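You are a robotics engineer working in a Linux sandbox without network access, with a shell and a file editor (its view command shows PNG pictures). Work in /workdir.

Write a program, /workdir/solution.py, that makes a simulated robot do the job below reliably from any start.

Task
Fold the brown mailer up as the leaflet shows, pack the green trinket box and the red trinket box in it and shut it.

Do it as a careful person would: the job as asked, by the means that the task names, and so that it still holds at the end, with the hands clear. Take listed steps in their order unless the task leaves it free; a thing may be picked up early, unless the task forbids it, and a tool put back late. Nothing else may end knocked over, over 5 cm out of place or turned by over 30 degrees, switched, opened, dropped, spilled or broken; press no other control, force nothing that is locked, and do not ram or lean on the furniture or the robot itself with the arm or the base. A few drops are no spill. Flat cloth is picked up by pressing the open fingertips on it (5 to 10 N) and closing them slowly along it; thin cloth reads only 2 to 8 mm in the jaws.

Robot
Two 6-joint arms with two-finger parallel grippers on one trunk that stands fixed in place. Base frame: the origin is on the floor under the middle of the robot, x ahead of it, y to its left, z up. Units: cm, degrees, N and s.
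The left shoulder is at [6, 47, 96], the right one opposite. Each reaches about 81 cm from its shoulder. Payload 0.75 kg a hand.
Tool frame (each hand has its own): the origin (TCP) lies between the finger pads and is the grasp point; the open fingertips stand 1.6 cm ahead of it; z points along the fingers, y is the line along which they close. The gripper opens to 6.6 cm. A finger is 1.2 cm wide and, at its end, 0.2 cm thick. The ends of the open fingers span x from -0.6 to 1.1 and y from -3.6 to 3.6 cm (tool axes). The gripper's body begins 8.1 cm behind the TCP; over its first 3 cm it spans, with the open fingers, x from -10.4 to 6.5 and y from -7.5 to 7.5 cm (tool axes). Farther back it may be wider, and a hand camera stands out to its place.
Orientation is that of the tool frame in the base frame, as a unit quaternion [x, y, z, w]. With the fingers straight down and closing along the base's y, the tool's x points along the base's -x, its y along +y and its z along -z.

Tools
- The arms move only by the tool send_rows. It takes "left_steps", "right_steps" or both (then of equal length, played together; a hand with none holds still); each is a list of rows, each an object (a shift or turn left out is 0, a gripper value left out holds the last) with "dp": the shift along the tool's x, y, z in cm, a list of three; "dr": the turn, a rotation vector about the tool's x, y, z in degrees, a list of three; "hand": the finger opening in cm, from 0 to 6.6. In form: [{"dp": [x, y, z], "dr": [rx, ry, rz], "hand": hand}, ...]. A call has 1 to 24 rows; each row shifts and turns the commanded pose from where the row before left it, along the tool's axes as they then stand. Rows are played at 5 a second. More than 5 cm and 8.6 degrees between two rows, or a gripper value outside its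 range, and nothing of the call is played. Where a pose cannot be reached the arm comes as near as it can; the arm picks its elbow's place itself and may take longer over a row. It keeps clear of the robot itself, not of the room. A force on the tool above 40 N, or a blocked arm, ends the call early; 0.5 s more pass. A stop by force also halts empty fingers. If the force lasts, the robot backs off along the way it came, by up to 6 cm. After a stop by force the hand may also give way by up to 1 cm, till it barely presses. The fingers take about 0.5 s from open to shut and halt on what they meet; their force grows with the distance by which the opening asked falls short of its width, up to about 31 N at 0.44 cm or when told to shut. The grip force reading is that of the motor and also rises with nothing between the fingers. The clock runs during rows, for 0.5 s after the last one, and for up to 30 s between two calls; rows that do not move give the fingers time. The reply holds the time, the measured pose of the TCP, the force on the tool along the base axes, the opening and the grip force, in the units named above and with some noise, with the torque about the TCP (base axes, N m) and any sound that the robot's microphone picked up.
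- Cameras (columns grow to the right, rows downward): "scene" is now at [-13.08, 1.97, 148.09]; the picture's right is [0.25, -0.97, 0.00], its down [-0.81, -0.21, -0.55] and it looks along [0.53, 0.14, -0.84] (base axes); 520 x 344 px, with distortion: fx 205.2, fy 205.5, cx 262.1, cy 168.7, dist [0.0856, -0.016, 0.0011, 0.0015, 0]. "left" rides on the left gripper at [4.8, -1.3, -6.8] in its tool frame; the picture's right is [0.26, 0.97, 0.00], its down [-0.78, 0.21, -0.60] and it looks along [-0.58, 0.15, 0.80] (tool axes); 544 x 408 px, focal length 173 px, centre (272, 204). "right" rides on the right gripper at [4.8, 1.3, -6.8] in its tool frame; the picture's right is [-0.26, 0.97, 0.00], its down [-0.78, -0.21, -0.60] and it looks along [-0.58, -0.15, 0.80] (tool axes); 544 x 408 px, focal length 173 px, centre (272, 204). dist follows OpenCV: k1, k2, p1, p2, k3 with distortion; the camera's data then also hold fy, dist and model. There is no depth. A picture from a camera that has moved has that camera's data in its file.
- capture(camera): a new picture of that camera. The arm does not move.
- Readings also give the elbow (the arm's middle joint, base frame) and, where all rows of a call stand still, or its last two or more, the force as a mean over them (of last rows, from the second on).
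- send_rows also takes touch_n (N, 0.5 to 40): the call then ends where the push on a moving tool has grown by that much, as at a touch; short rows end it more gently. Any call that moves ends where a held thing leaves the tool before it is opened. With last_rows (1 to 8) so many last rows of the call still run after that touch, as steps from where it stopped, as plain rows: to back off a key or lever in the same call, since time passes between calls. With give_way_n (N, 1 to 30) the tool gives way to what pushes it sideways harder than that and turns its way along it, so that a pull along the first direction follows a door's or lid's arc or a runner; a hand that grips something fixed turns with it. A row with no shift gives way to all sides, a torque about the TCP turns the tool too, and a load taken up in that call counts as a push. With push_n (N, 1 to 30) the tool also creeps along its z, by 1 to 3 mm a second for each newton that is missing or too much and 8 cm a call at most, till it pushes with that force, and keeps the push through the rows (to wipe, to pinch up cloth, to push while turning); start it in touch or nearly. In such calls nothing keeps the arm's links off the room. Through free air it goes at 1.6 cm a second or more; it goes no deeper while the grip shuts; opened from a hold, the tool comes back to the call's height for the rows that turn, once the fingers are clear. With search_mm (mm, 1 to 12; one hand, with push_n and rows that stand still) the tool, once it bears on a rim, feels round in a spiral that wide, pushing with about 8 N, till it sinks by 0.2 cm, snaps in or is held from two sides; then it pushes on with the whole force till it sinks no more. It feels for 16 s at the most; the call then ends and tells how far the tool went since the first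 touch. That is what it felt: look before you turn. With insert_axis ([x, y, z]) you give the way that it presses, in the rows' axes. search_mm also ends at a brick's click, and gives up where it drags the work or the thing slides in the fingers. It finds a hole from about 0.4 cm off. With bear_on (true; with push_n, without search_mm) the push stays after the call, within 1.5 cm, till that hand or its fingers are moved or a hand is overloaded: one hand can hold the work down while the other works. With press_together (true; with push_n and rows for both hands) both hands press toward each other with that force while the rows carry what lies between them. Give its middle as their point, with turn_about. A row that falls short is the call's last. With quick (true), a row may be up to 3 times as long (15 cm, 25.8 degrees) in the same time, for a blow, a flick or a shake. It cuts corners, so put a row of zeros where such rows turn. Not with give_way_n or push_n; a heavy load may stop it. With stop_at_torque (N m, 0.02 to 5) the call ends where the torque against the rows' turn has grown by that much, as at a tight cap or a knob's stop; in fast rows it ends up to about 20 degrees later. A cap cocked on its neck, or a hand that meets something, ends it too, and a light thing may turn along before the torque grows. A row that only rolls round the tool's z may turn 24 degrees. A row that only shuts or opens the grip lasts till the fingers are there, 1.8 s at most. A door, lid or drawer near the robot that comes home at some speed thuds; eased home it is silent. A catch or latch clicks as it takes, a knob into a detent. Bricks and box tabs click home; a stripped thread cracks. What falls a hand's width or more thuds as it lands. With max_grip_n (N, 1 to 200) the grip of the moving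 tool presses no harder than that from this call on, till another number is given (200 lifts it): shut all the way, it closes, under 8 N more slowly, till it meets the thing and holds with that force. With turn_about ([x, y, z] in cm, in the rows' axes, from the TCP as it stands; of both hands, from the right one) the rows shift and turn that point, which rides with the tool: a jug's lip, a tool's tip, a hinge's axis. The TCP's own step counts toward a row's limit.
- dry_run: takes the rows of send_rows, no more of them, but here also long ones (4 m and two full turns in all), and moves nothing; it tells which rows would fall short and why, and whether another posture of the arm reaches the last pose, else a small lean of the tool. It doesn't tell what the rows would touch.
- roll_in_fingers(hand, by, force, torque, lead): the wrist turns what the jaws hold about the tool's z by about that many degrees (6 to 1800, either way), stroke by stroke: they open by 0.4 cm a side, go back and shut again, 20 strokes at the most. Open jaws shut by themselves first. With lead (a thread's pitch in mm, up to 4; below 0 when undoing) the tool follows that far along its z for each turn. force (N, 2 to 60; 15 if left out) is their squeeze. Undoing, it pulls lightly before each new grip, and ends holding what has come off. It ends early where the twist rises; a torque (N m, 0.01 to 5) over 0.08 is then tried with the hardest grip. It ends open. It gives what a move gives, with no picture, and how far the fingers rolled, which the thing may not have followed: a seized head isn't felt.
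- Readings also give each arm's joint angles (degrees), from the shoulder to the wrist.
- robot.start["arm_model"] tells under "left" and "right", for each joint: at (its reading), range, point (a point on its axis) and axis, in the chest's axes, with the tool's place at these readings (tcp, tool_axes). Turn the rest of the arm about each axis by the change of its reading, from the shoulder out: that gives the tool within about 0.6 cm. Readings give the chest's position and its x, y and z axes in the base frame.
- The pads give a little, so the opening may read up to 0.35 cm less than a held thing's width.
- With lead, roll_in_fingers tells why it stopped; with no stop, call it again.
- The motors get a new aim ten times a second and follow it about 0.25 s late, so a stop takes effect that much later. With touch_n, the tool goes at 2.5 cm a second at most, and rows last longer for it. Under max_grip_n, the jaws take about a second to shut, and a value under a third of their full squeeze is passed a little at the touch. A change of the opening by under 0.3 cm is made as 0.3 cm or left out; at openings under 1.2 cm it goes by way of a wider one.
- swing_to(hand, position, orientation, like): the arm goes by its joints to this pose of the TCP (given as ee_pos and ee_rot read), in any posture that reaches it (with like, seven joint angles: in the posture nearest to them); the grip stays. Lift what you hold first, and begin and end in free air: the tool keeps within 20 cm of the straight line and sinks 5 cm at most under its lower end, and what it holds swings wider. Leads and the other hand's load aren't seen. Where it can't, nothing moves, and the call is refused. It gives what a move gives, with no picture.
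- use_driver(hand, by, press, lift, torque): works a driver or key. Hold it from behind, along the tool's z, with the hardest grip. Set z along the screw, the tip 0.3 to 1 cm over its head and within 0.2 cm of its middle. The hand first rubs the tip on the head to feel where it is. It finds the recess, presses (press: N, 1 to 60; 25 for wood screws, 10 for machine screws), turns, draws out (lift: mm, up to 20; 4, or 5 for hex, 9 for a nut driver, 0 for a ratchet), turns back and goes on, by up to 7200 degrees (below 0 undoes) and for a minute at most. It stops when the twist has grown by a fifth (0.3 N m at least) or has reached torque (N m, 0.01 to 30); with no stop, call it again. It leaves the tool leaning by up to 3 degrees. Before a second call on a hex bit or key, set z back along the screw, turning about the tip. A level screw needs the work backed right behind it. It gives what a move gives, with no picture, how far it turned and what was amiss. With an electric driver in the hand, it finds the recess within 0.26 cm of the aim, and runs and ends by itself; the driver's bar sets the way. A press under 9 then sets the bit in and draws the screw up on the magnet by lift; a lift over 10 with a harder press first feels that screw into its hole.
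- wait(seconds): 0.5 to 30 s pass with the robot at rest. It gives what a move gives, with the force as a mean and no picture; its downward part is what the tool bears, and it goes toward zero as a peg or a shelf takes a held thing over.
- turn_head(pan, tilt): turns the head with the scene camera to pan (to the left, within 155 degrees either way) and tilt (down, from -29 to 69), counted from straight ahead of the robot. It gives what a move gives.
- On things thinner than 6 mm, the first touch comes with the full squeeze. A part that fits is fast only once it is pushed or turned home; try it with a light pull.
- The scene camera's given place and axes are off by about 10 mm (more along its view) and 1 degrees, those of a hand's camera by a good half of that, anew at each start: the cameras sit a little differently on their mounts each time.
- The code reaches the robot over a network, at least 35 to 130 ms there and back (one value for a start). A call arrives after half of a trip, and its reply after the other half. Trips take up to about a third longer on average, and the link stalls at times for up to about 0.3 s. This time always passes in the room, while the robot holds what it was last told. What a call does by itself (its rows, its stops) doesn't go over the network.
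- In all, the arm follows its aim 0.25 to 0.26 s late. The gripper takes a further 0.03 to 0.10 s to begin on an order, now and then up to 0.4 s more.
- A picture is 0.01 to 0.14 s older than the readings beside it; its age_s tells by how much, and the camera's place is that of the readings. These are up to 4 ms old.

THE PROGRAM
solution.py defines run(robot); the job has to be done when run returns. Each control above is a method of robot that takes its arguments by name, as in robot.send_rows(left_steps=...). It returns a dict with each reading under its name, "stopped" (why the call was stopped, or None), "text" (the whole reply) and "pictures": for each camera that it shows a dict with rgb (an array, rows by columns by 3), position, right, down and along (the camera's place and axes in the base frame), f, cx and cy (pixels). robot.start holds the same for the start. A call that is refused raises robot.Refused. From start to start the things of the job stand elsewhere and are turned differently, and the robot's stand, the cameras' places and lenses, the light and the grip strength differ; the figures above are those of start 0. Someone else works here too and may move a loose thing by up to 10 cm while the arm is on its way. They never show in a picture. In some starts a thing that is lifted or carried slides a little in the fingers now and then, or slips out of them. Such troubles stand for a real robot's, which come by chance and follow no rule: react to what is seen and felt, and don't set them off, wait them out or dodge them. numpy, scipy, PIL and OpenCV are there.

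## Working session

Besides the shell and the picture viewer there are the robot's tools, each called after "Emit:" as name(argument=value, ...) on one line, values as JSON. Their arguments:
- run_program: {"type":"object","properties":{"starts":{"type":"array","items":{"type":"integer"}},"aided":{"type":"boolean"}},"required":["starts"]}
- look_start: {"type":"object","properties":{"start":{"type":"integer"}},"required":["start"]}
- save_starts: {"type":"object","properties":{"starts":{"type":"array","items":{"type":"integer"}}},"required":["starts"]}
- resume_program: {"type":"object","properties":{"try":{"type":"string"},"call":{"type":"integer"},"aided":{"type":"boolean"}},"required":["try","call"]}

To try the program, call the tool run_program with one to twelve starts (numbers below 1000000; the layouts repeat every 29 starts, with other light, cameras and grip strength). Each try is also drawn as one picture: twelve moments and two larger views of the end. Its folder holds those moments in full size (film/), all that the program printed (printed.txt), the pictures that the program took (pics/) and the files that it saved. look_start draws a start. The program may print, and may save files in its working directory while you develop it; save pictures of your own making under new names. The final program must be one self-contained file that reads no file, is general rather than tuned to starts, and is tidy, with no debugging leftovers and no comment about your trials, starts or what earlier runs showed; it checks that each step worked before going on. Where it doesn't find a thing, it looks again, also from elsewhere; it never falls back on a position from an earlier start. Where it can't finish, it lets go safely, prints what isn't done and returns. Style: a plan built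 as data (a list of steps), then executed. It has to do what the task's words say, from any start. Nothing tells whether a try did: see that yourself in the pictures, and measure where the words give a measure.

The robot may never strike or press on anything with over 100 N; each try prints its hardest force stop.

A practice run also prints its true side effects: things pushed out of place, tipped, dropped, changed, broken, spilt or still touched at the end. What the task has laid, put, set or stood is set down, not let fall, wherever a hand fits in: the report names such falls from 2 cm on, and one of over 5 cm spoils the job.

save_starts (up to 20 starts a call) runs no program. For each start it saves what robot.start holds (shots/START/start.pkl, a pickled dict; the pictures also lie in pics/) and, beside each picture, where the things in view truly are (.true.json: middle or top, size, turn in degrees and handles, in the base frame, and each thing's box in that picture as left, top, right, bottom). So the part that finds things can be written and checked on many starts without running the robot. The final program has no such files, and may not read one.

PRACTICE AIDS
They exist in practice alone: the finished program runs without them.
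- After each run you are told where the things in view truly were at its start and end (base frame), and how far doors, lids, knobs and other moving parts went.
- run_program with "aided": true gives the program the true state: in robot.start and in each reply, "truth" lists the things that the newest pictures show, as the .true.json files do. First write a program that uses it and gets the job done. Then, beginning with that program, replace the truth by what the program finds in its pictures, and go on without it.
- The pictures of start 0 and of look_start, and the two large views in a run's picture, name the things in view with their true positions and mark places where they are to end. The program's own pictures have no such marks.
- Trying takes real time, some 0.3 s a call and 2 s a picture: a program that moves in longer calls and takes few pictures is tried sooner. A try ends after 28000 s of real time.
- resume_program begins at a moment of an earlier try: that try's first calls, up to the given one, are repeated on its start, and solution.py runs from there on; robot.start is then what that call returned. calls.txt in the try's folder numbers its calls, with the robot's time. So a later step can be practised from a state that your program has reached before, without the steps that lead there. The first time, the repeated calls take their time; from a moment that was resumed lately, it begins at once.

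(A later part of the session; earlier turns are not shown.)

```bash
cd /workdir/v2; cat base.py model.py plan.py hold.py
```

```text
import collections
import contextlib
import copy
import functools
import heapq
import itertools
import math
import re
import numpy as np
import cv2
from scipy.spatial.distance import cdist
from scipy.spatial.transform import Rotation as Rot

def unit(v):
    v = np.asarray(v, float); return v / np.linalg.norm(v)
def frame(z, y=None, x=None):
    z = unit(z)
    if y is not None:
        y = unit(np.asarray(y, float) - z * np.dot(y, z)); x = np.cross(y, z)
    else:
        x = unit(np.asarray(x, float) - z * np.dot(x, z)); y = np.cross(z, x)
    return np.column_stack([x, y, z])
def rv(R): return np.degrees(cv2.Rodrigues(np.ascontiguousarray(R))[0].ravel()) if 0 < np.trace(R) < 2.999 else Rot.from_matrix(R).as_rotvec(degrees=True)
def rot(v): return cv2.Rodrigues(np.radians(np.asarray(v, float)))[0]
def Rz(a): return rot([0, 0, a])
def ortho(M):
    u, _, vt = np.linalg.svd(M); return u @ vt
def sind(a): return math.sin(math.radians(a))
def cosd(a): return math.cos(math.radians(a))
UP = np.array([0, 0, 1.0])
CAM_R = {'left': ortho(np.array([[0.26, 0.97, 0], [-0.78, 0.21, -0.6], [-0.58, 0.15, 0.8]]).T),
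         'right': ortho(np.array([[-0.26, 0.97, 0], [-0.78, -0.21, -0.6], [-0.58, -0.15, 0.8]]).T)}
CAM_P = {'left': np.array([4.8, -1.3, -6.8]), 'right': np.array([4.8, 1.3, -6.8])}
SH = {'left': np.array([6, 47, 96.]), 'right': np.array([6, -47, 96.])}

TABLE_Z, THICK = 74.0, 0.28
TRINKET, BOARD = np.array([2.2, 3.2, 1.15]), np.array([7.0, 6.0, 0.3])
def _arc(cx, cy, r, a0, a1, n):
    return [(cx + r * math.cos(a), cy + r * math.sin(a)) for a in np.radians(np.linspace(a0, a1, n))]
def _sym(half):
    return half + [(-x, y) for x, y in half[::-1]]
def _panels():
    P = {'floor': (None, None, None, _sym([(8.33, -5.65), (8.33, 5.65)])),
         'F': ('floor', (0, -5.65), (-1, 0), _sym(_arc(0, -10.97, 1.0, 80, 0, 4) + [(8.05, -10.97), (8.05, -5.65)])),
         'B': ('floor', (0, 5.65), (1, 0), _sym([(8.05, 5.65), (8.05, 10.94)])),
         'L': ('B', (0, 10.94), (1, 0), _sym([(7.22, 10.94), (7.22, 21.91)])),
         'T': ('L', (0, 21.91), (1, 0), _sym([(6.72, 21.91)] + _arc(4.85, 24.83, 1.87, 0, 90, 5)))}
    ear = [(8.0, 5.98), (12.9, 5.98), (13.35, 6.4), (13.35, 9.2), (10.8, 10.6), (8.0, 10.75)]
    tab = [(19.57, 1.9), (19.9, 2.05), (19.9, 3.8), (19.57, 3.95), (19.57, 5.08), (14.3, 5.35)]
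    for side, s in (('l', -1), ('r', 1)):
        for name, parent, x, poly in (
                ('fe', 'F', 8.0, [(x, -y) for x, y in ear[::-1]]), ('be', 'B', 8.0, ear),
                ('o', 'floor', 8.33, [(8.33, -5.65), (9.0, -5.8), (13.63, -5.8), (13.63, 5.8), (9.0, 5.8), (8.33, 5.65)]),
                ('t', side + 'o', 13.63, [(13.63, -5.35), (14.3, -5.35), (14.3, 5.35), (13.63, 5.35)]),
                ('i', side + 't', 14.3, [(x, -y) for x, y in tab[::-1]] + tab),
                ('w', 'L', 7.2, [(7.2, 11.2), (8.3, 11.65), (9.5, 12.6), (10.5, 14.0), (11.6, 15.9), (11.6, 19.85), (7.2, 21.3)])):
            P[side + name] = (parent, (s * x, 0), (0, -s), [(s * u, v) for u, v in poly][::s])
    return P
PANELS = _panels()
NAMES = list(PANELS)
IDX = {n: i for i, n in enumerate(NAMES)}
SLOTS = [[(sx * x, sy * y) for x, y in ((7.47, 1.8), (7.47, 4.2), (7.95, 4.2), (7.95, 1.8))][::sx * sy] for sx in (1, -1) for sy in (1, -1)]
LINEAGE = np.zeros((len(NAMES), len(NAMES)), bool)
for _n in NAMES[1:]:
    LINEAGE[IDX[_n]] = LINEAGE[IDX[PANELS[_n][0]]]; LINEAGE[IDX[_n], IDX[_n]] = True
def _rim(step=0.45):
    pts, out, owner = [], [], []
    for k, poly in [(IDX[n], PANELS[n][3]) for n in NAMES] + [(0, s) for s in SLOTS]:
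        for a, b in zip(np.array(poly), np.roll(poly, -1, 0)):
            L = np.linalg.norm(b - a); n = int(L / step)
            for i in range(n if L > 0.5 else 0):
                pts.append(a + (b - a) * (i + 0.5) / n); out.append([(b - a)[1] / L, -(b - a)[0] / L]); owner.append(k)
    pts, out, n = np.array(pts), np.array(out), len(pts)
    face = np.repeat([1.0, -1.0], n)
    return np.c_[np.tile(pts, (2, 1)), face * THICK / 2], np.c_[np.tile(out, (2, 1)), 0 * face], face, np.tile(owner, 2)
RIM, RIM_OUT, RIM_FACE, RIM_OWNER = _rim()
LABELS = np.full((840, 840), -1, np.int16)
for _k, _poly in [(IDX[n], PANELS[n][3]) for n in NAMES] + [(-1, s) for s in SLOTS]:
    cv2.fillPoly(LABELS, [np.round((np.array(_poly) + [21, 13]) * 20 * 16).astype(np.int32)], _k, shift=4)

class Mailer:
    """Place of the floor panel and the angle of each crease (0 is flat)."""
    def __init__(s, pos, R, ang=None):
        s.pos = np.array(pos, float); s.R = np.array(R, float); s.ang = np.zeros(len(NAMES)) if ang is None else np.array(ang, float); s.known = {}
    def copy(s, **ang):
        m = Mailer(s.pos, s.R, s.ang)
        for n, a in ang.items(): m[n] = a
        return m
    def __getitem__(s, n): return s.ang[IDX[n]]
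    def __setitem__(s, n, a): s.ang[IDX[n]] = a
    @property
    def yaw(s): return math.degrees(math.atan2(s.R[1, 0], s.R[0, 0]))
    def memo(s):
        key = (s.pos.tobytes(), s.R.tobytes(), s.ang.tobytes())
        if s.known.get('key') != key: s.known = {'key': key}
        return s.known
    def frames(s):
        """For each panel: its turn and shift from the flat blank, and its crease's axis and a point on that."""
        if 'frames' in s.memo(): return s.known['frames']
        n = len(NAMES); R = np.zeros((n, 3, 3)); t = np.zeros((n, 3)); ax = np.zeros((n, 3)); pv = np.zeros((n, 3))
        R[0], t[0] = s.R, s.pos
        for k in range(1, n):
            parent, p, a, _ = PANELS[NAMES[k]]; j = IDX[parent]; p = np.array([*p, 0.0]); a = np.array([*a, 0.0])
            R[k] = R[j] @ (_r(0, a[0] * s.ang[k]) if a[0] else _r(1, a[1] * s.ang[k]))
            pv[k] = R[j] @ p + t[j]; t[k] = pv[k] - R[k] @ p; ax[k] = R[j] @ a
        s.known['frames'] = R, t, ax, pv
        return R, t, ax, pv
    def at(s, name, x, y, z=0.0):
        R, t, _, _ = s.frames(); return R[IDX[name]] @ [x, y, z] + t[IDX[name]]
    def axes(s, name): return s.frames()[0][IDX[name]]
    def placed(s, x, y, yaw): return Mailer([x, y, s.pos[2]], Rz(yaw), s.ang)

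def cast(frames, eye, rays):
    """Depth and number of the first panel that each ray meets."""
    R, t = frames[:2]; o = np.einsum('kji,kj->ki', R, eye - t); d = np.einsum('kji,nj->kni', R, rays)
    z = -o[:, None, 2] / np.where(abs(d[..., 2]) < 1e-9, 1e-9, d[..., 2])
    u = np.clip((o[:, None, :2] + d[..., :2] * z[..., None] + [21, 13]) * 20 + 0.5, 0, 839).astype(int)
    z = np.where((LABELS[u[..., 1], u[..., 0]] == np.arange(len(R))[:, None]) & (z > 0), z, np.inf)
    return z.min(0), z.argmin(0)

LIMITS = np.array([[-170, 170], [-100, 68], [10, 170], [-171, 171], [12, 122], [-171, 171]])
def _skin():
    g = np.mgrid[-20:20:0.9, -11:27:0.9].reshape(2, -1).T; k = LABELS[((g[:, 1] + 13) * 20).astype(int), ((g[:, 0] + 21) * 20).astype(int)]
    half = len(RIM) // 2
    return np.vstack([np.c_[g, 0 * k][k >= 0], RIM[:half] * [1, 1, 0]]), np.r_[k[k >= 0], RIM_OWNER[:half]]
SKIN, SKIN_OWNER = _skin()
def skin(m):
    R, t = m.frames()[:2]; return np.einsum('nij,nj->ni', R[SKIN_OWNER], SKIN) + t[SKIN_OWNER]
BODY = np.array([[-0.5, 0, -10.35, 1.8, 7.5, 1.1], [-5.3, 0, -13.1, 5.9, 2.3, 2.2], [3.4, 0, -9.9, 2.6, 2.4, 1.0], [-1, 0, -20, 3.4, 3.8, 5.0]])
BODY_POINTS = np.vstack([b[:3] + b[3:] * np.stack(np.meshgrid(*[np.linspace(-1, 1, int(h / 1.6) + 2) for h in b[3:]]), -1).reshape(-1, 3) for b in BODY])
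@functools.lru_cache(None)
def finger_points(opening, step=0.25):
    s = np.r_[np.arange(-0.1, 3, step), np.arange(3, 7.6, 2 * step)]
    return np.vstack([np.c_[x, b * (opening / 2 + y), -s] for x in (np.minimum(0.5 + 0.26 * s, 2.2), -np.minimum(0.5 + 0.4 * s, 3.0)) for b in (1, -1) for y in (0.095 * s, np.minimum(0.22 + 0.43 * s, 2.5))])
def hand_gaps(X, opening):
    """Distances of points (in the tool's axes, from between the fingertips) to the fingers and to the hand's body."""
    u, s, big = abs(X[:, 1]) - opening / 2, -X[:, 2], np.maximum; t = np.minimum(s, 6.3); x = abs(X[:, 0] + 0.07 * t) - 0.5 - 0.33 * t
    finger = big(big(big(0.095 * s - u, (u - 0.22 - 0.43 * s) * 0.92), big(u - 2.5, x * 0.95)), big(-0.1 - s, s - 9.3))
    return finger, functools.reduce(np.minimum, [box_gap(X - b[:3], b[3:]) for b in BODY])
def box_gap(X, half):
    d = abs(X) - half; return np.maximum(np.maximum(d[:, 0], d[:, 1]), d[:, 2])
class Posture:
    """The room that an arm takes up: points of its fingers, of its hand's body and of its forearm's middle line."""
    def __init__(s, a, q, opening):
        p, s.R, _, pivots = chain(a.h, q + a.zero); s.p = p + s.R @ a.tip + a.base; s.q, s.opening, s.held = q, opening, a.held
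        s.fingers = s.p + finger_points(round(opening, 1), 0.5) @ s.R.T; s.body = s.p + BODY_POINTS @ s.R.T
        s.forearm = pivots[2] + (pivots[3] - pivots[2]) * np.linspace(0, 1, 13)[:, None]
    def near(s, X):
        """Which of the points are near the hand, and their distances to its fingers and to its body."""
        X = (X - s.p) @ s.R; close = box_gap(X - [-2, 0, -12], np.array([14.5, 13.5, 17])) < 0
        return close, *hand_gaps(X[close], s.opening)
    def apart(s, taken, least=-np.inf):
        """By how much the arm is clearer than it has to be of the room that the other one takes."""
        hand, forearm = taken; _, fingers, body = s.near(hand); gap = min(body.min(initial=9) - 1.7, fingers.min(initial=9) - 1.0)
        if gap < least: return gap
        return min(gap, np.min(hand_gaps((forearm - s.p) @ s.R, s.opening)) - 6.0, cdist(np.vstack(taken), s.forearm[4::2]).min() - 6.0)
def thinned(X, size): return X[np.unique(np.round(X / size), axis=0, return_index=True)[1]]
def sweep(postures):
    """The room that an arm takes up in several postures: points of the hand and of the forearm."""
    return thinned(np.vstack([x for p in postures for x in (p.fingers, p.body)]), 1.2), thinned(np.vstack([p.forearm for p in postures]), 2.0)
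def standing(a): return sweep([Posture(a, a.q, a.opening)])

class World:
    """The mailer, the table's edge, and the other things as boxes (centre, axes, half size)."""
    def __init__(s, m):
        s.m = m; s.edge = None; s.pressed, s.clicks = collections.Counter(), collections.Counter(); s.packed = set(); s.stage = s.board_home = None; s.parked = False; s.tries = collections.Counter(); s.tried, s.failed = [], []; s.things = {'platform': (np.array([0, 0, 74.0]), np.eye(3), np.array([18.8, 70, 9.3]))}
    def having(s, m):
        other = copy.copy(s); other.m = m; return other
    def gaps(s, posture, cloud, touch):
        fingers, body = posture.fingers, posture.body
        yield min(body[:, 2].min() - TABLE_Z - 1.2, 9 if 'table' in touch else fingers[:, 2].min() - TABLE_Z - 0.2)
        close, finger_gap, body_gap = posture.near(cloud[0]); allowed = np.array([n in touch for n in NAMES])
        yield min(body_gap.min(initial=9) - 0.7, finger_gap[~allowed[cloud[1][close]]].min(initial=9) - 0.4)
        yield cdist(cloud[0][cloud[0][:, 2] > posture.forearm[:, 2].min() - 7], posture.forearm[5:]).min(initial=9) - 5.4
        for name, (centre, axes, half) in s.things.items():
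            yield min(box_gap((body - centre) @ axes, half).min() - 1.0, box_gap((posture.forearm - centre) @ axes, half).min() - 5.0,
                      9 if name in touch else box_gap((fingers - centre) @ axes, half).min() - 0.6)
        if posture.held:
            centre, axes, half = posture.held; yield min(box_gap(((cloud[0] - posture.p) @ posture.R - centre) @ axes, half).min(), posture.p[2] - TABLE_Z - 4.0) - 0.5
    def room(s, posture, cloud=None, touch=(), other=None, least=-np.inf):
        """By how much the arm is clearer than it has to be. touch: what the fingers may meet."""
        room = posture.apart(other, least) if other else 9.0
        for gap in s.gaps(posture, cloud or cloud_of(s.m), touch):
            if room < least: break
            room = min(room, gap)
        return room

class Mark:
    """A pose on a stroke, with the mailer's shape there, what the fingers may touch and how they push. alone: the other hand isn't there yet."""
    def __init__(s, p, R, opening, m, touch=(), load=None, alone=False):
        s.p, s.R, s.opening, s.m, s.touch, s.load, s.alone = p, R, opening, m, touch, np.zeros(3) if load is None else load, alone
    def __iter__(s): return iter((s.p, s.R, s.opening, s.load))
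def cloud_of(m):
    """Points all over the mailer, and the panel that each belongs to."""
    if isinstance(m, tuple): return m
    if 'cloud' not in m.memo(): m.known['cloud'] = skin(m), SKIN_OWNER
    return m.known['cloud']
def joined(shapes):
    X, owner = map(np.concatenate, zip(*map(cloud_of, shapes))); ix = np.unique(np.c_[np.round(X / 0.6), owner], axis=0, return_index=True)[1]
    return X[ix], owner[ix]
def strain(q):
    """How awkward a posture is: stretched, near a joint's stop or near the wrist's dead point."""
    return (max(0, 45 - q[2]) / 20) ** 2 + (max(0, 30 - q[4]) / 14) ** 2 + (max(0, q[1] - 58) / 9) ** 2 + (max(0, abs(q[5]) - 140) / 40) ** 2 + (max(0, q[2] - 140) / 15) ** 2
def allowed(q, slack=0.0): return q is not None and (q > LIMITS[:, 0] - slack).all() and (q < LIMITS[:, 1] + slack).all()
def reach_cost(a, p, R):
    q = a.solve(p, R); return strain(q) if allowed(q, 6) else np.inf
def tightness(gap): return 2.5 * max(0, 1 - gap) ** 2

BRACE = 0.55
def commanded(a, posture, load): return Posture(a, posture.q + a.give(posture.q, wrench(load)), posture.opening)
class Stroke:
    """A way for one arm through some marks. It may come with the stroke by which the other arm holds the mailer."""
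    def __init__(s, arm, marks, postures, cost, gap):
        s.arm, s.marks, s.postures, s.cost, s.gap, s.hold = arm, marks, postures, cost, gap, None
    def taken(s): return sweep([p for p, k in zip(s.postures, s.marks) if not k.alone])
    def aimed(s): return sweep([commanded(s.arm, p, k.load) for p, k in zip(s.postures, s.marks) if not k.alone])
    def leeway(s, b, posture):
        """By how much the arms' commands are clear of each other while this one pushes and the other one, in that posture, leans against it."""
        push = max((k.load[:2] for k in s.marks), key=np.linalg.norm)
        return commanded(b, posture, np.r_[-BRACE * push, -22]).apart(s.aimed) + 1.3
def joints_for(a, marks):
    out = []
    for k in marks:
        q = a.solve(k.p, k.R)
        if not allowed(q) or (out and abs(q - out[-1]).max() > 100): return None
        out.append(q)
    return out
def strokes(w, options, other=None, least=-0.25, limit=9.0):
    """The strokes that are within reach and clear, cheapest first. options: (cost, arm, function that gives the marks, the strain in that cost)."""
    ready = []
    for n, (cost, a, make, counted) in enumerate(sorted(options, key=lambda option: option[0])):
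        while ready and ready[0][0] <= cost: yield heapq.heappop(ready)[2]
        if cost > limit: break
        marks = make(); joints = joints_for(a, marks)
        if joints is None: continue
        cost += max(map(strain, joints)) - counted + 0.35 * sum(h == a.h and np.trace(R.T @ marks[-1].R) > 2.995 for h, R in w.failed); gap, postures = 1.0, []
        for k, q in list(zip(marks, joints))[::-1]:
            postures.insert(0, Posture(a, q, k.opening)); gap = min(gap, w.room(postures[0], cloud_of(k.m), k.touch, None if k.alone else other, least))
            if gap < least: break
        else:
            cost += tightness(gap); heapq.heappush(ready, (cost, n, Stroke(a, marks, postures, cost, gap)))
    yield from (stroke for cost, _, stroke in sorted(ready) if cost <= limit)
def choose(w, options, **limits):
    for stroke in strokes(w, options, **limits): return stroke
    raise NoRoom('there is no room for the hand')
def choose_beside(rig, w, a, options):
    """The stroke for one hand while the other one stays where it is."""
    b = rig.other(a); holder = Posture(b, b.q, b.opening)
    found = itertools.islice(strokes(w, [o for o in options if o[1] is a], sweep([holder]), least=-0.9, limit=16), 5); best = None
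    for stroke in found:
        if best and stroke.cost > best.cost: break
        stroke.cost += 3 * max(0, -stroke.leeway(b, holder))
        if not best or stroke.cost < best.cost: best = stroke
    if best is None: raise NoRoom('there is no room for the hand')
    return best
def choose_pair(rig, w, options, holders, in_step=False, least=-0.25):
    """A stroke for one hand, and one by which the other hand holds the mailer. holders(arm, stroke) gives the options for that."""
    best, cost, pools = None, 12.0, {}
    for stroke in itertools.islice(strokes(w, options, limit=8), 30):
        if stroke.cost + 0.3 > cost: break
        b = rig.other(stroke.arm)
        if b not in pools: pools[b] = itertools.tee(itertools.islice(strokes(w, holders(b, stroke), limit=5), 400), 1)[0]
        for hold in copy.copy(pools[b]):
            if stroke.cost + hold.cost > cost - 0.1: break
            gap = 1.0
            for i, (k, posture) in enumerate(zip(hold.marks[::-1], hold.postures[::-1])):
                if gap > least and not k.alone: gap = min(gap, posture.apart(sweep([stroke.postures[-1 - i]]) if in_step else stroke.taken, least))
            total = stroke.cost + hold.cost + tightness(gap - least - 0.25)
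            if gap > least and total < cost and not in_step: total += 3 * max(0, -stroke.leeway(b, hold.postures[-1]))
            if gap > least and total < cost: best, stroke.hold, cost = stroke, hold, total
    if best is None: raise NoRoom('there is no room for both hands')
    best.cost = cost
    return best
@functools.lru_cache(None)
def attitudes(leans, turn, around=30):
    """Tool axes that point down with these leans, in all directions and spun about the fingers."""
    return [(lean, rot(lean * np.array([cosd(az), sind(az), 0])) @ np.diag([-1.0, 1, -1]) @ Rz(spin))
            for lean in leans for az in range(0, 360 if lean else 1, around) for spin in range(0, 360, turn)]

def raised(a, q, height, radius=99.0):
    """The posture with the fingertips at least that high, and the wrist no farther out than radius."""
    p, R = a.pose(q); p = p + max(0, TABLE_Z + height - p[2]) * UP; wrist = p - R[:, 2] * (HAND + 1.5) - SH[a.h]
    r = math.hypot(*wrist[:2]); p[:2] -= wrist[:2] / r * max(0, r - min(radius, math.sqrt(max(58.5 ** 2 - wrist[2] ** 2, 100))))
    up = a.solve(p, R)
    return up if allowed(up, 2) and abs(up - q).max() < 110 else q
def route(w, a, q1, opening, other, margin):
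    """Postures that lead from the arm's goal to q1 through free air."""
    q0, best = a.goal, (-np.inf, None)
    room = lambda q: min(w.room(Posture(a, q, o), other=other) for o in {round(opening, 1), round(a.opening, 1)})
    ends = [(a.pose(q)[0], room(q)) for q in (q0, q1)]
    for h0, h1, radius in [(0, 0, 99)] + [(h, k, r) for r in (99, 40, 28) for h, k in ((10, 10), (17, 17), (26, 0), (0, 26), (26, 26), (32, 32))]:
        via = [q0, raised(a, q0, h0), raised(a, q0, h0, radius), raised(a, q1, h1, radius), raised(a, q1, h1), q1]; worst = np.inf
        for u, v in zip(via, via[1:]):
            n = int(abs((v - u) * [1, 1, 0.9, 0.4, 0.45, 0.25]).max() / 1.6)
            for t in np.arange(1, n + 1) / max(n, 1):
                if worst < best[0]: break
                q = u + (v - u) * t; p = a.pose(q)[0]
                worst = min(worst, room(q) - min([margin] + [gap - 0.3 + 0.2 * np.linalg.norm(p - end) for end, gap in ends]))
        if worst > best[0]: best = worst, [v for u, v in zip(via, via[1:]) if abs(v - u).max() > 0.01]
        if worst >= 0: break
    if best[0] < 0.1 - margin: raise NoWay('there is no free way for the %s arm' % a.h)
    return best[1]
def travel(rig, w, a, q1, opening=None, margin=1.5):
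    """Take the arm through free air to the posture q1."""
    rig.make_sure(a); rows, q0 = [], a.goal; a.planted = False
    for q in route(w, a, q1, a.opening if opening is None else opening, standing(rig.other(a)), margin):
        rows += [(v, None, np.zeros(3)) for v in rig.blend(a, q0, q)]; q0 = q
    rows += [(q1, None, np.zeros(3))]; rows[len(rows) // 2] = (rows[len(rows) // 2][0], opening, np.zeros(3))
    rig.play({a: rows})

CREASE = {'F': 16.1, 'B': 16.1, 'L': 14.4, 'T': 13.4, 'e': 4.8, 'o': 11.3, 't': 10.7, 'i': 10.7, 'w': 10.1}
def hand_of(name): return -1 if name[0] == 'l' else 1
def springs_to(angle): return max(0.0, 0.58 * (angle - 13))
def moment(name, angle, rest):
    """What it takes (N cm) to bend a crease to that angle from where it rests."""
    peak = 15 + max(rest, 0) / 0.58
    return CREASE[name[-1]] * (1.4 + 0.002 * angle) * min(1.0, max(0.0, angle - rest) / (peak - rest))
def bending_force(m, shape, names, point, helped=0.0, softness=1.0):
    """The force at a point that holds these creases of the mailer in that shape."""
    _, _, axes, pivots = shape.frames(); levers = np.array([np.cross(axes[IDX[n]], point - pivots[IDX[n]]) for n in names])
    need = np.array([moment(n, shape[n], m[n]) for n in names]) - helped
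    return np.linalg.solve(levers.T @ levers + softness * np.eye(3), levers.T @ need)
def lowest(R, opening):
    """The height of the fingers' lowest point, from between the fingertips."""
    return (finger_points(opening) @ R[2]).min()
def bearing(shape, panel, x, y, R, opening=0.0, finger=0):
    """Where the hand is when a finger bears on the panel's outer face at (x, y)."""
    A, t = (v[IDX[panel]] for v in shape.frames()[:2]); p = A @ [x, y, 0] + t - R[:, 1] * finger * opening / 2
    P = finger_points(round(opening, 1)); P = (p + P[P[:, 1] * finger >= 0] @ R.T - t) @ A
    u = np.clip((P[:, :2] + [21, 13]) * 20, 0, 839).astype(int); on = LABELS[u[:, 1], u[:, 0]] == IDX[panel]
    return p - A[:, 2] * (P[on, 2].max(initial=0) + THICK / 2)
def option(cost, a, make, *values, counted=0.0): return cost + counted, a, functools.partial(make, *values), counted

def finger_holds(a, m, cloud, spots):
    """The shut fingers bear on the floor, or on the top of a finished side wall. spots: (cost, x, y)."""
    def make(p, R, touch):
        p = p - lowest(R, 0) * UP
        return [Mark(p + 2.5 * UP - 0.5 * R[:, 2], R, 0, m, alone=True), Mark(p, R, 0, cloud, touch)]
    for cost, x, y in spots:
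        on_wall = abs(x) > 7.5; p = m.at('floor', x, y, 5.55 if on_wall else THICK / 2)
        touch = [n for n in NAMES if n[0] == 'lr'[x > 0] and n[1] != 'w'] if on_wall else ('floor', 'B', 'table')
        for lean, R in attitudes((0, 14, 28), 180) if on_wall else attitudes((0, 14, 28, 42), 45):
            R = m.R @ R; effort = reach_cost(a, p, R)
            if effort < 3: yield option(cost + (lean / (30 if on_wall else 34)) ** 2, a, make, p, R, touch, counted=effort)
def wall_holds(a, m, cloud, spots):
    """The jaws take the front wall from above and press it down. spots: (cost, x)."""
    upright = m.copy(F=max(m['F'], 87))
    def make(x, R):
        p = m.at('F', x, -9.0)
        return [Mark(p - 4 * R[:, 2], R, 2.6, m, alone=True), Mark(p, R, 2.6, m, ('F',), alone=True), Mark(upright.at('F', x, -9.0), R, 0.3, cloud, ('F',))]
    for (cost, x), side, out, flip in itertools.product(spots, (0, 15, -15, 30, -30, 42, -42), (-2, 3), (1, -1)):
        yield option(cost + (side / 33) ** 2 + (out + 2) / 10, a, make, x, m.R @ rot([out, 0, 0]) @ rot([0, side, 0]) @ frame(-UP, y=[0, flip, 0]))
def holds(m, floor=(), wall=()):
    def options(a, stroke):
        cloud = joined([k.m for k in stroke.marks]); return [*finger_holds(a, m, cloud, floor), *wall_holds(a, m, cloud, wall)]
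    return options

def stand_by(rig, w, a, margin=1.5):
    p = np.array([30, 3 - 39 * SIGN[a.h], 105.0]); travel(rig, w, a, a.solve(p, stance(a.h, p, 5, 0, 0)), margin=margin)
def stance(h, p, lean, swing, spin):
    """Tool axes at p: leaning away from the shoulder, swung to the left of that, and spun about the fingers."""
    d = np.asarray(p) - SH[h]
    return Rz(math.degrees(math.atan2(d[1], d[0]))) @ rot([swing, -lean, 0]) @ np.diag([-1.0, 1, -1]) @ Rz(spin)
def approach(rig, w, stroke):
    """Bring the hand to the start of its stroke."""
    a = stroke.arm; w.tried.append((a.h, stroke.marks[-1].R)); travel(rig, w, a, stroke.postures[0].q, stroke.marks[0].opening); rig.settle(a, 0.15)
def begin(rig, w, stroke):
    """Take the other arm away if it is in the way, go to the start and see that the mailer hasn't moved meanwhile."""
    b = rig.other(stroke.arm)
    if Posture(b, b.q, b.opening).apart(sweep(stroke.postures)) < 2.5: stand_by(rig, w, b)
    approach(rig, w, stroke); check_still(rig, w)
def bear_down(rig, a, force):
    load = force
    for _ in range(3):
        rig.press(a, -load * UP)
        if abs(a.force[2] - force) < 3: break
        load = min(force + 10, load + 0.8 * (force - a.force[2]))
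def take(rig, a, mark):
    """Go in with open jaws and shut them."""
    rig.move(a, [mark], speed=1.2); rig.settle(a); rig.grip(a, 0, max_grip_n=200); a.gripping = True
def hold_down(rig, w, hold, force):
    a, last = hold.arm, hold.marks[-1]; begin(rig, w, hold)
    if len(hold.marks) == 2: rig.move(a, [(last.p + 0.7 * UP, last.R)], speed=0.8)
    else: take(rig, a, hold.marks[1])
    rig.move(a, [(last.p, last.R, None, -6 * UP)], speed=0.4); bear_down(rig, a, force); trace(rig, a, 'hold')
def withdraw(rig, a, *shifts):
    """Stop pushing, then shift the hand."""
    p, R = a.pose(); a.goal = a.q.copy(); rig.move(a, [(p + shift, R) for shift in (0, *shifts)], speed=1.5)
def release(rig, a, opening, distance):
    """Stop pushing, open the jaws where they are and draw them back."""
    a.goal, a.gripping = a.q.copy(), False; rig.move(a, [a.pose()]); rig.grip(a, opening); withdraw(rig, a, -distance * a.pose()[1][:, 2])
def let_go(rig, hold):
    if len(hold.marks) == 2: withdraw(rig, hold.arm, 3 * UP)
    else: release(rig, hold.arm, 2.6, np.linalg.norm(hold.marks[0].p - hold.marks[1].p) + 0.5)
def beside(rig, w, stroke, options):
    """With the mailer held: see where it lies now, fit the stroke to that and go to its start."""
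    glance(rig, w); stroke = choose_beside(rig, w, stroke.arm, options(w.m)); describe(w, stroke); approach(rig, w, stroke)
    return stroke.marks

def between(a, marks):
    """Steps through the marks, with the jaws moving a little at a time."""
    steps = []
    for k in marks:
        p, R, opening, load = steps[-1] if steps else (*a.pose(a.goal), a.opening, wrench(a.load)); turn = rv(k.R @ R.T)
        n = 0 if k.opening is None else math.ceil(abs(k.opening - opening) / 0.6 - 0.3)
        steps += [(p + (k.p - p) * t, rot(turn * t) @ R, opening + (k.opening - opening) * t, load + (wrench(k.load) - load) * t) for t in np.arange(1, n) / max(n, 1)]
        steps.append((k.p, k.R, k.opening, wrench(k.load)))
    return steps
def braced(b, load):
    """A row in which the holding arm leans against the other one's push."""
    return b.goal, None, np.r_[-BRACE * load[:2], b.load[2]]
def stretched(rows, n): return [rows[((i + 1) * len(rows) - 1) // n] for i in range(n)]
def pushing(mark, load): return Mark(mark.p, mark.R, mark.opening, mark.m, load=load)
def gripping(marks): return [Mark(k.p, k.R, None, k.m, load=k.load) for k in marks]
def follow(rig, a, marks, most, extra=(0, 0, 0), holder=None, holder_marks=None, **options):
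    """Go through the marks; where the hand lags, it pushes harder, by up to most newtons. Returns that extra force."""
    a.planted = False
    for i, k in enumerate(marks):
        plans = {a: rig.rows(a, between(a, [pushing(k, wrench(k.load) + wrench(extra))]), 0.8)}
        if holder_marks: plans[holder] = stretched(rig.rows(holder, [holder_marks[i]], 0.3), len(plans[a]))
        elif holder: plans[holder] = [braced(holder, load) for _, _, load in plans[a]]
        rig.play(plans, **options); trace(rig, a, 'f x[%s]' % fmt(np.array(extra) @ WORLD[0].m.R, 0), k is marks[-1]); lag = k.p - a.pose()[0]
        if np.linalg.norm(lag) > 3.5 or (k.opening and a.opening > k.opening + 0.3 and a.squeeze > 14): raise Trouble('the %s hand is held up' % a.h)
        J = jacobian(a.h, a.q)[:3] * 180 / math.pi; soft = J @ (J.T / np.degrees(STIFF)[:, None]) / 100
        extra = extra + 0.6 * np.linalg.solve(soft + 0.05 * np.eye(3), lag); extra *= min(1, most / (np.linalg.norm(extra) + 1e-9))
    return extra
def ease_back(rig, a, marks, holder):
    """Go back through the marks with a fading push, so that the flap doesn't snap."""
    rows = rig.rows(a, between(a, [pushing(k, k.load * ramp(-i, 1 - len(marks), 1)) for i, k in enumerate(marks[::-1])]), 1.5)
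    rig.play({a: rows, holder: [braced(holder, load) for _, _, load in rows]})
```

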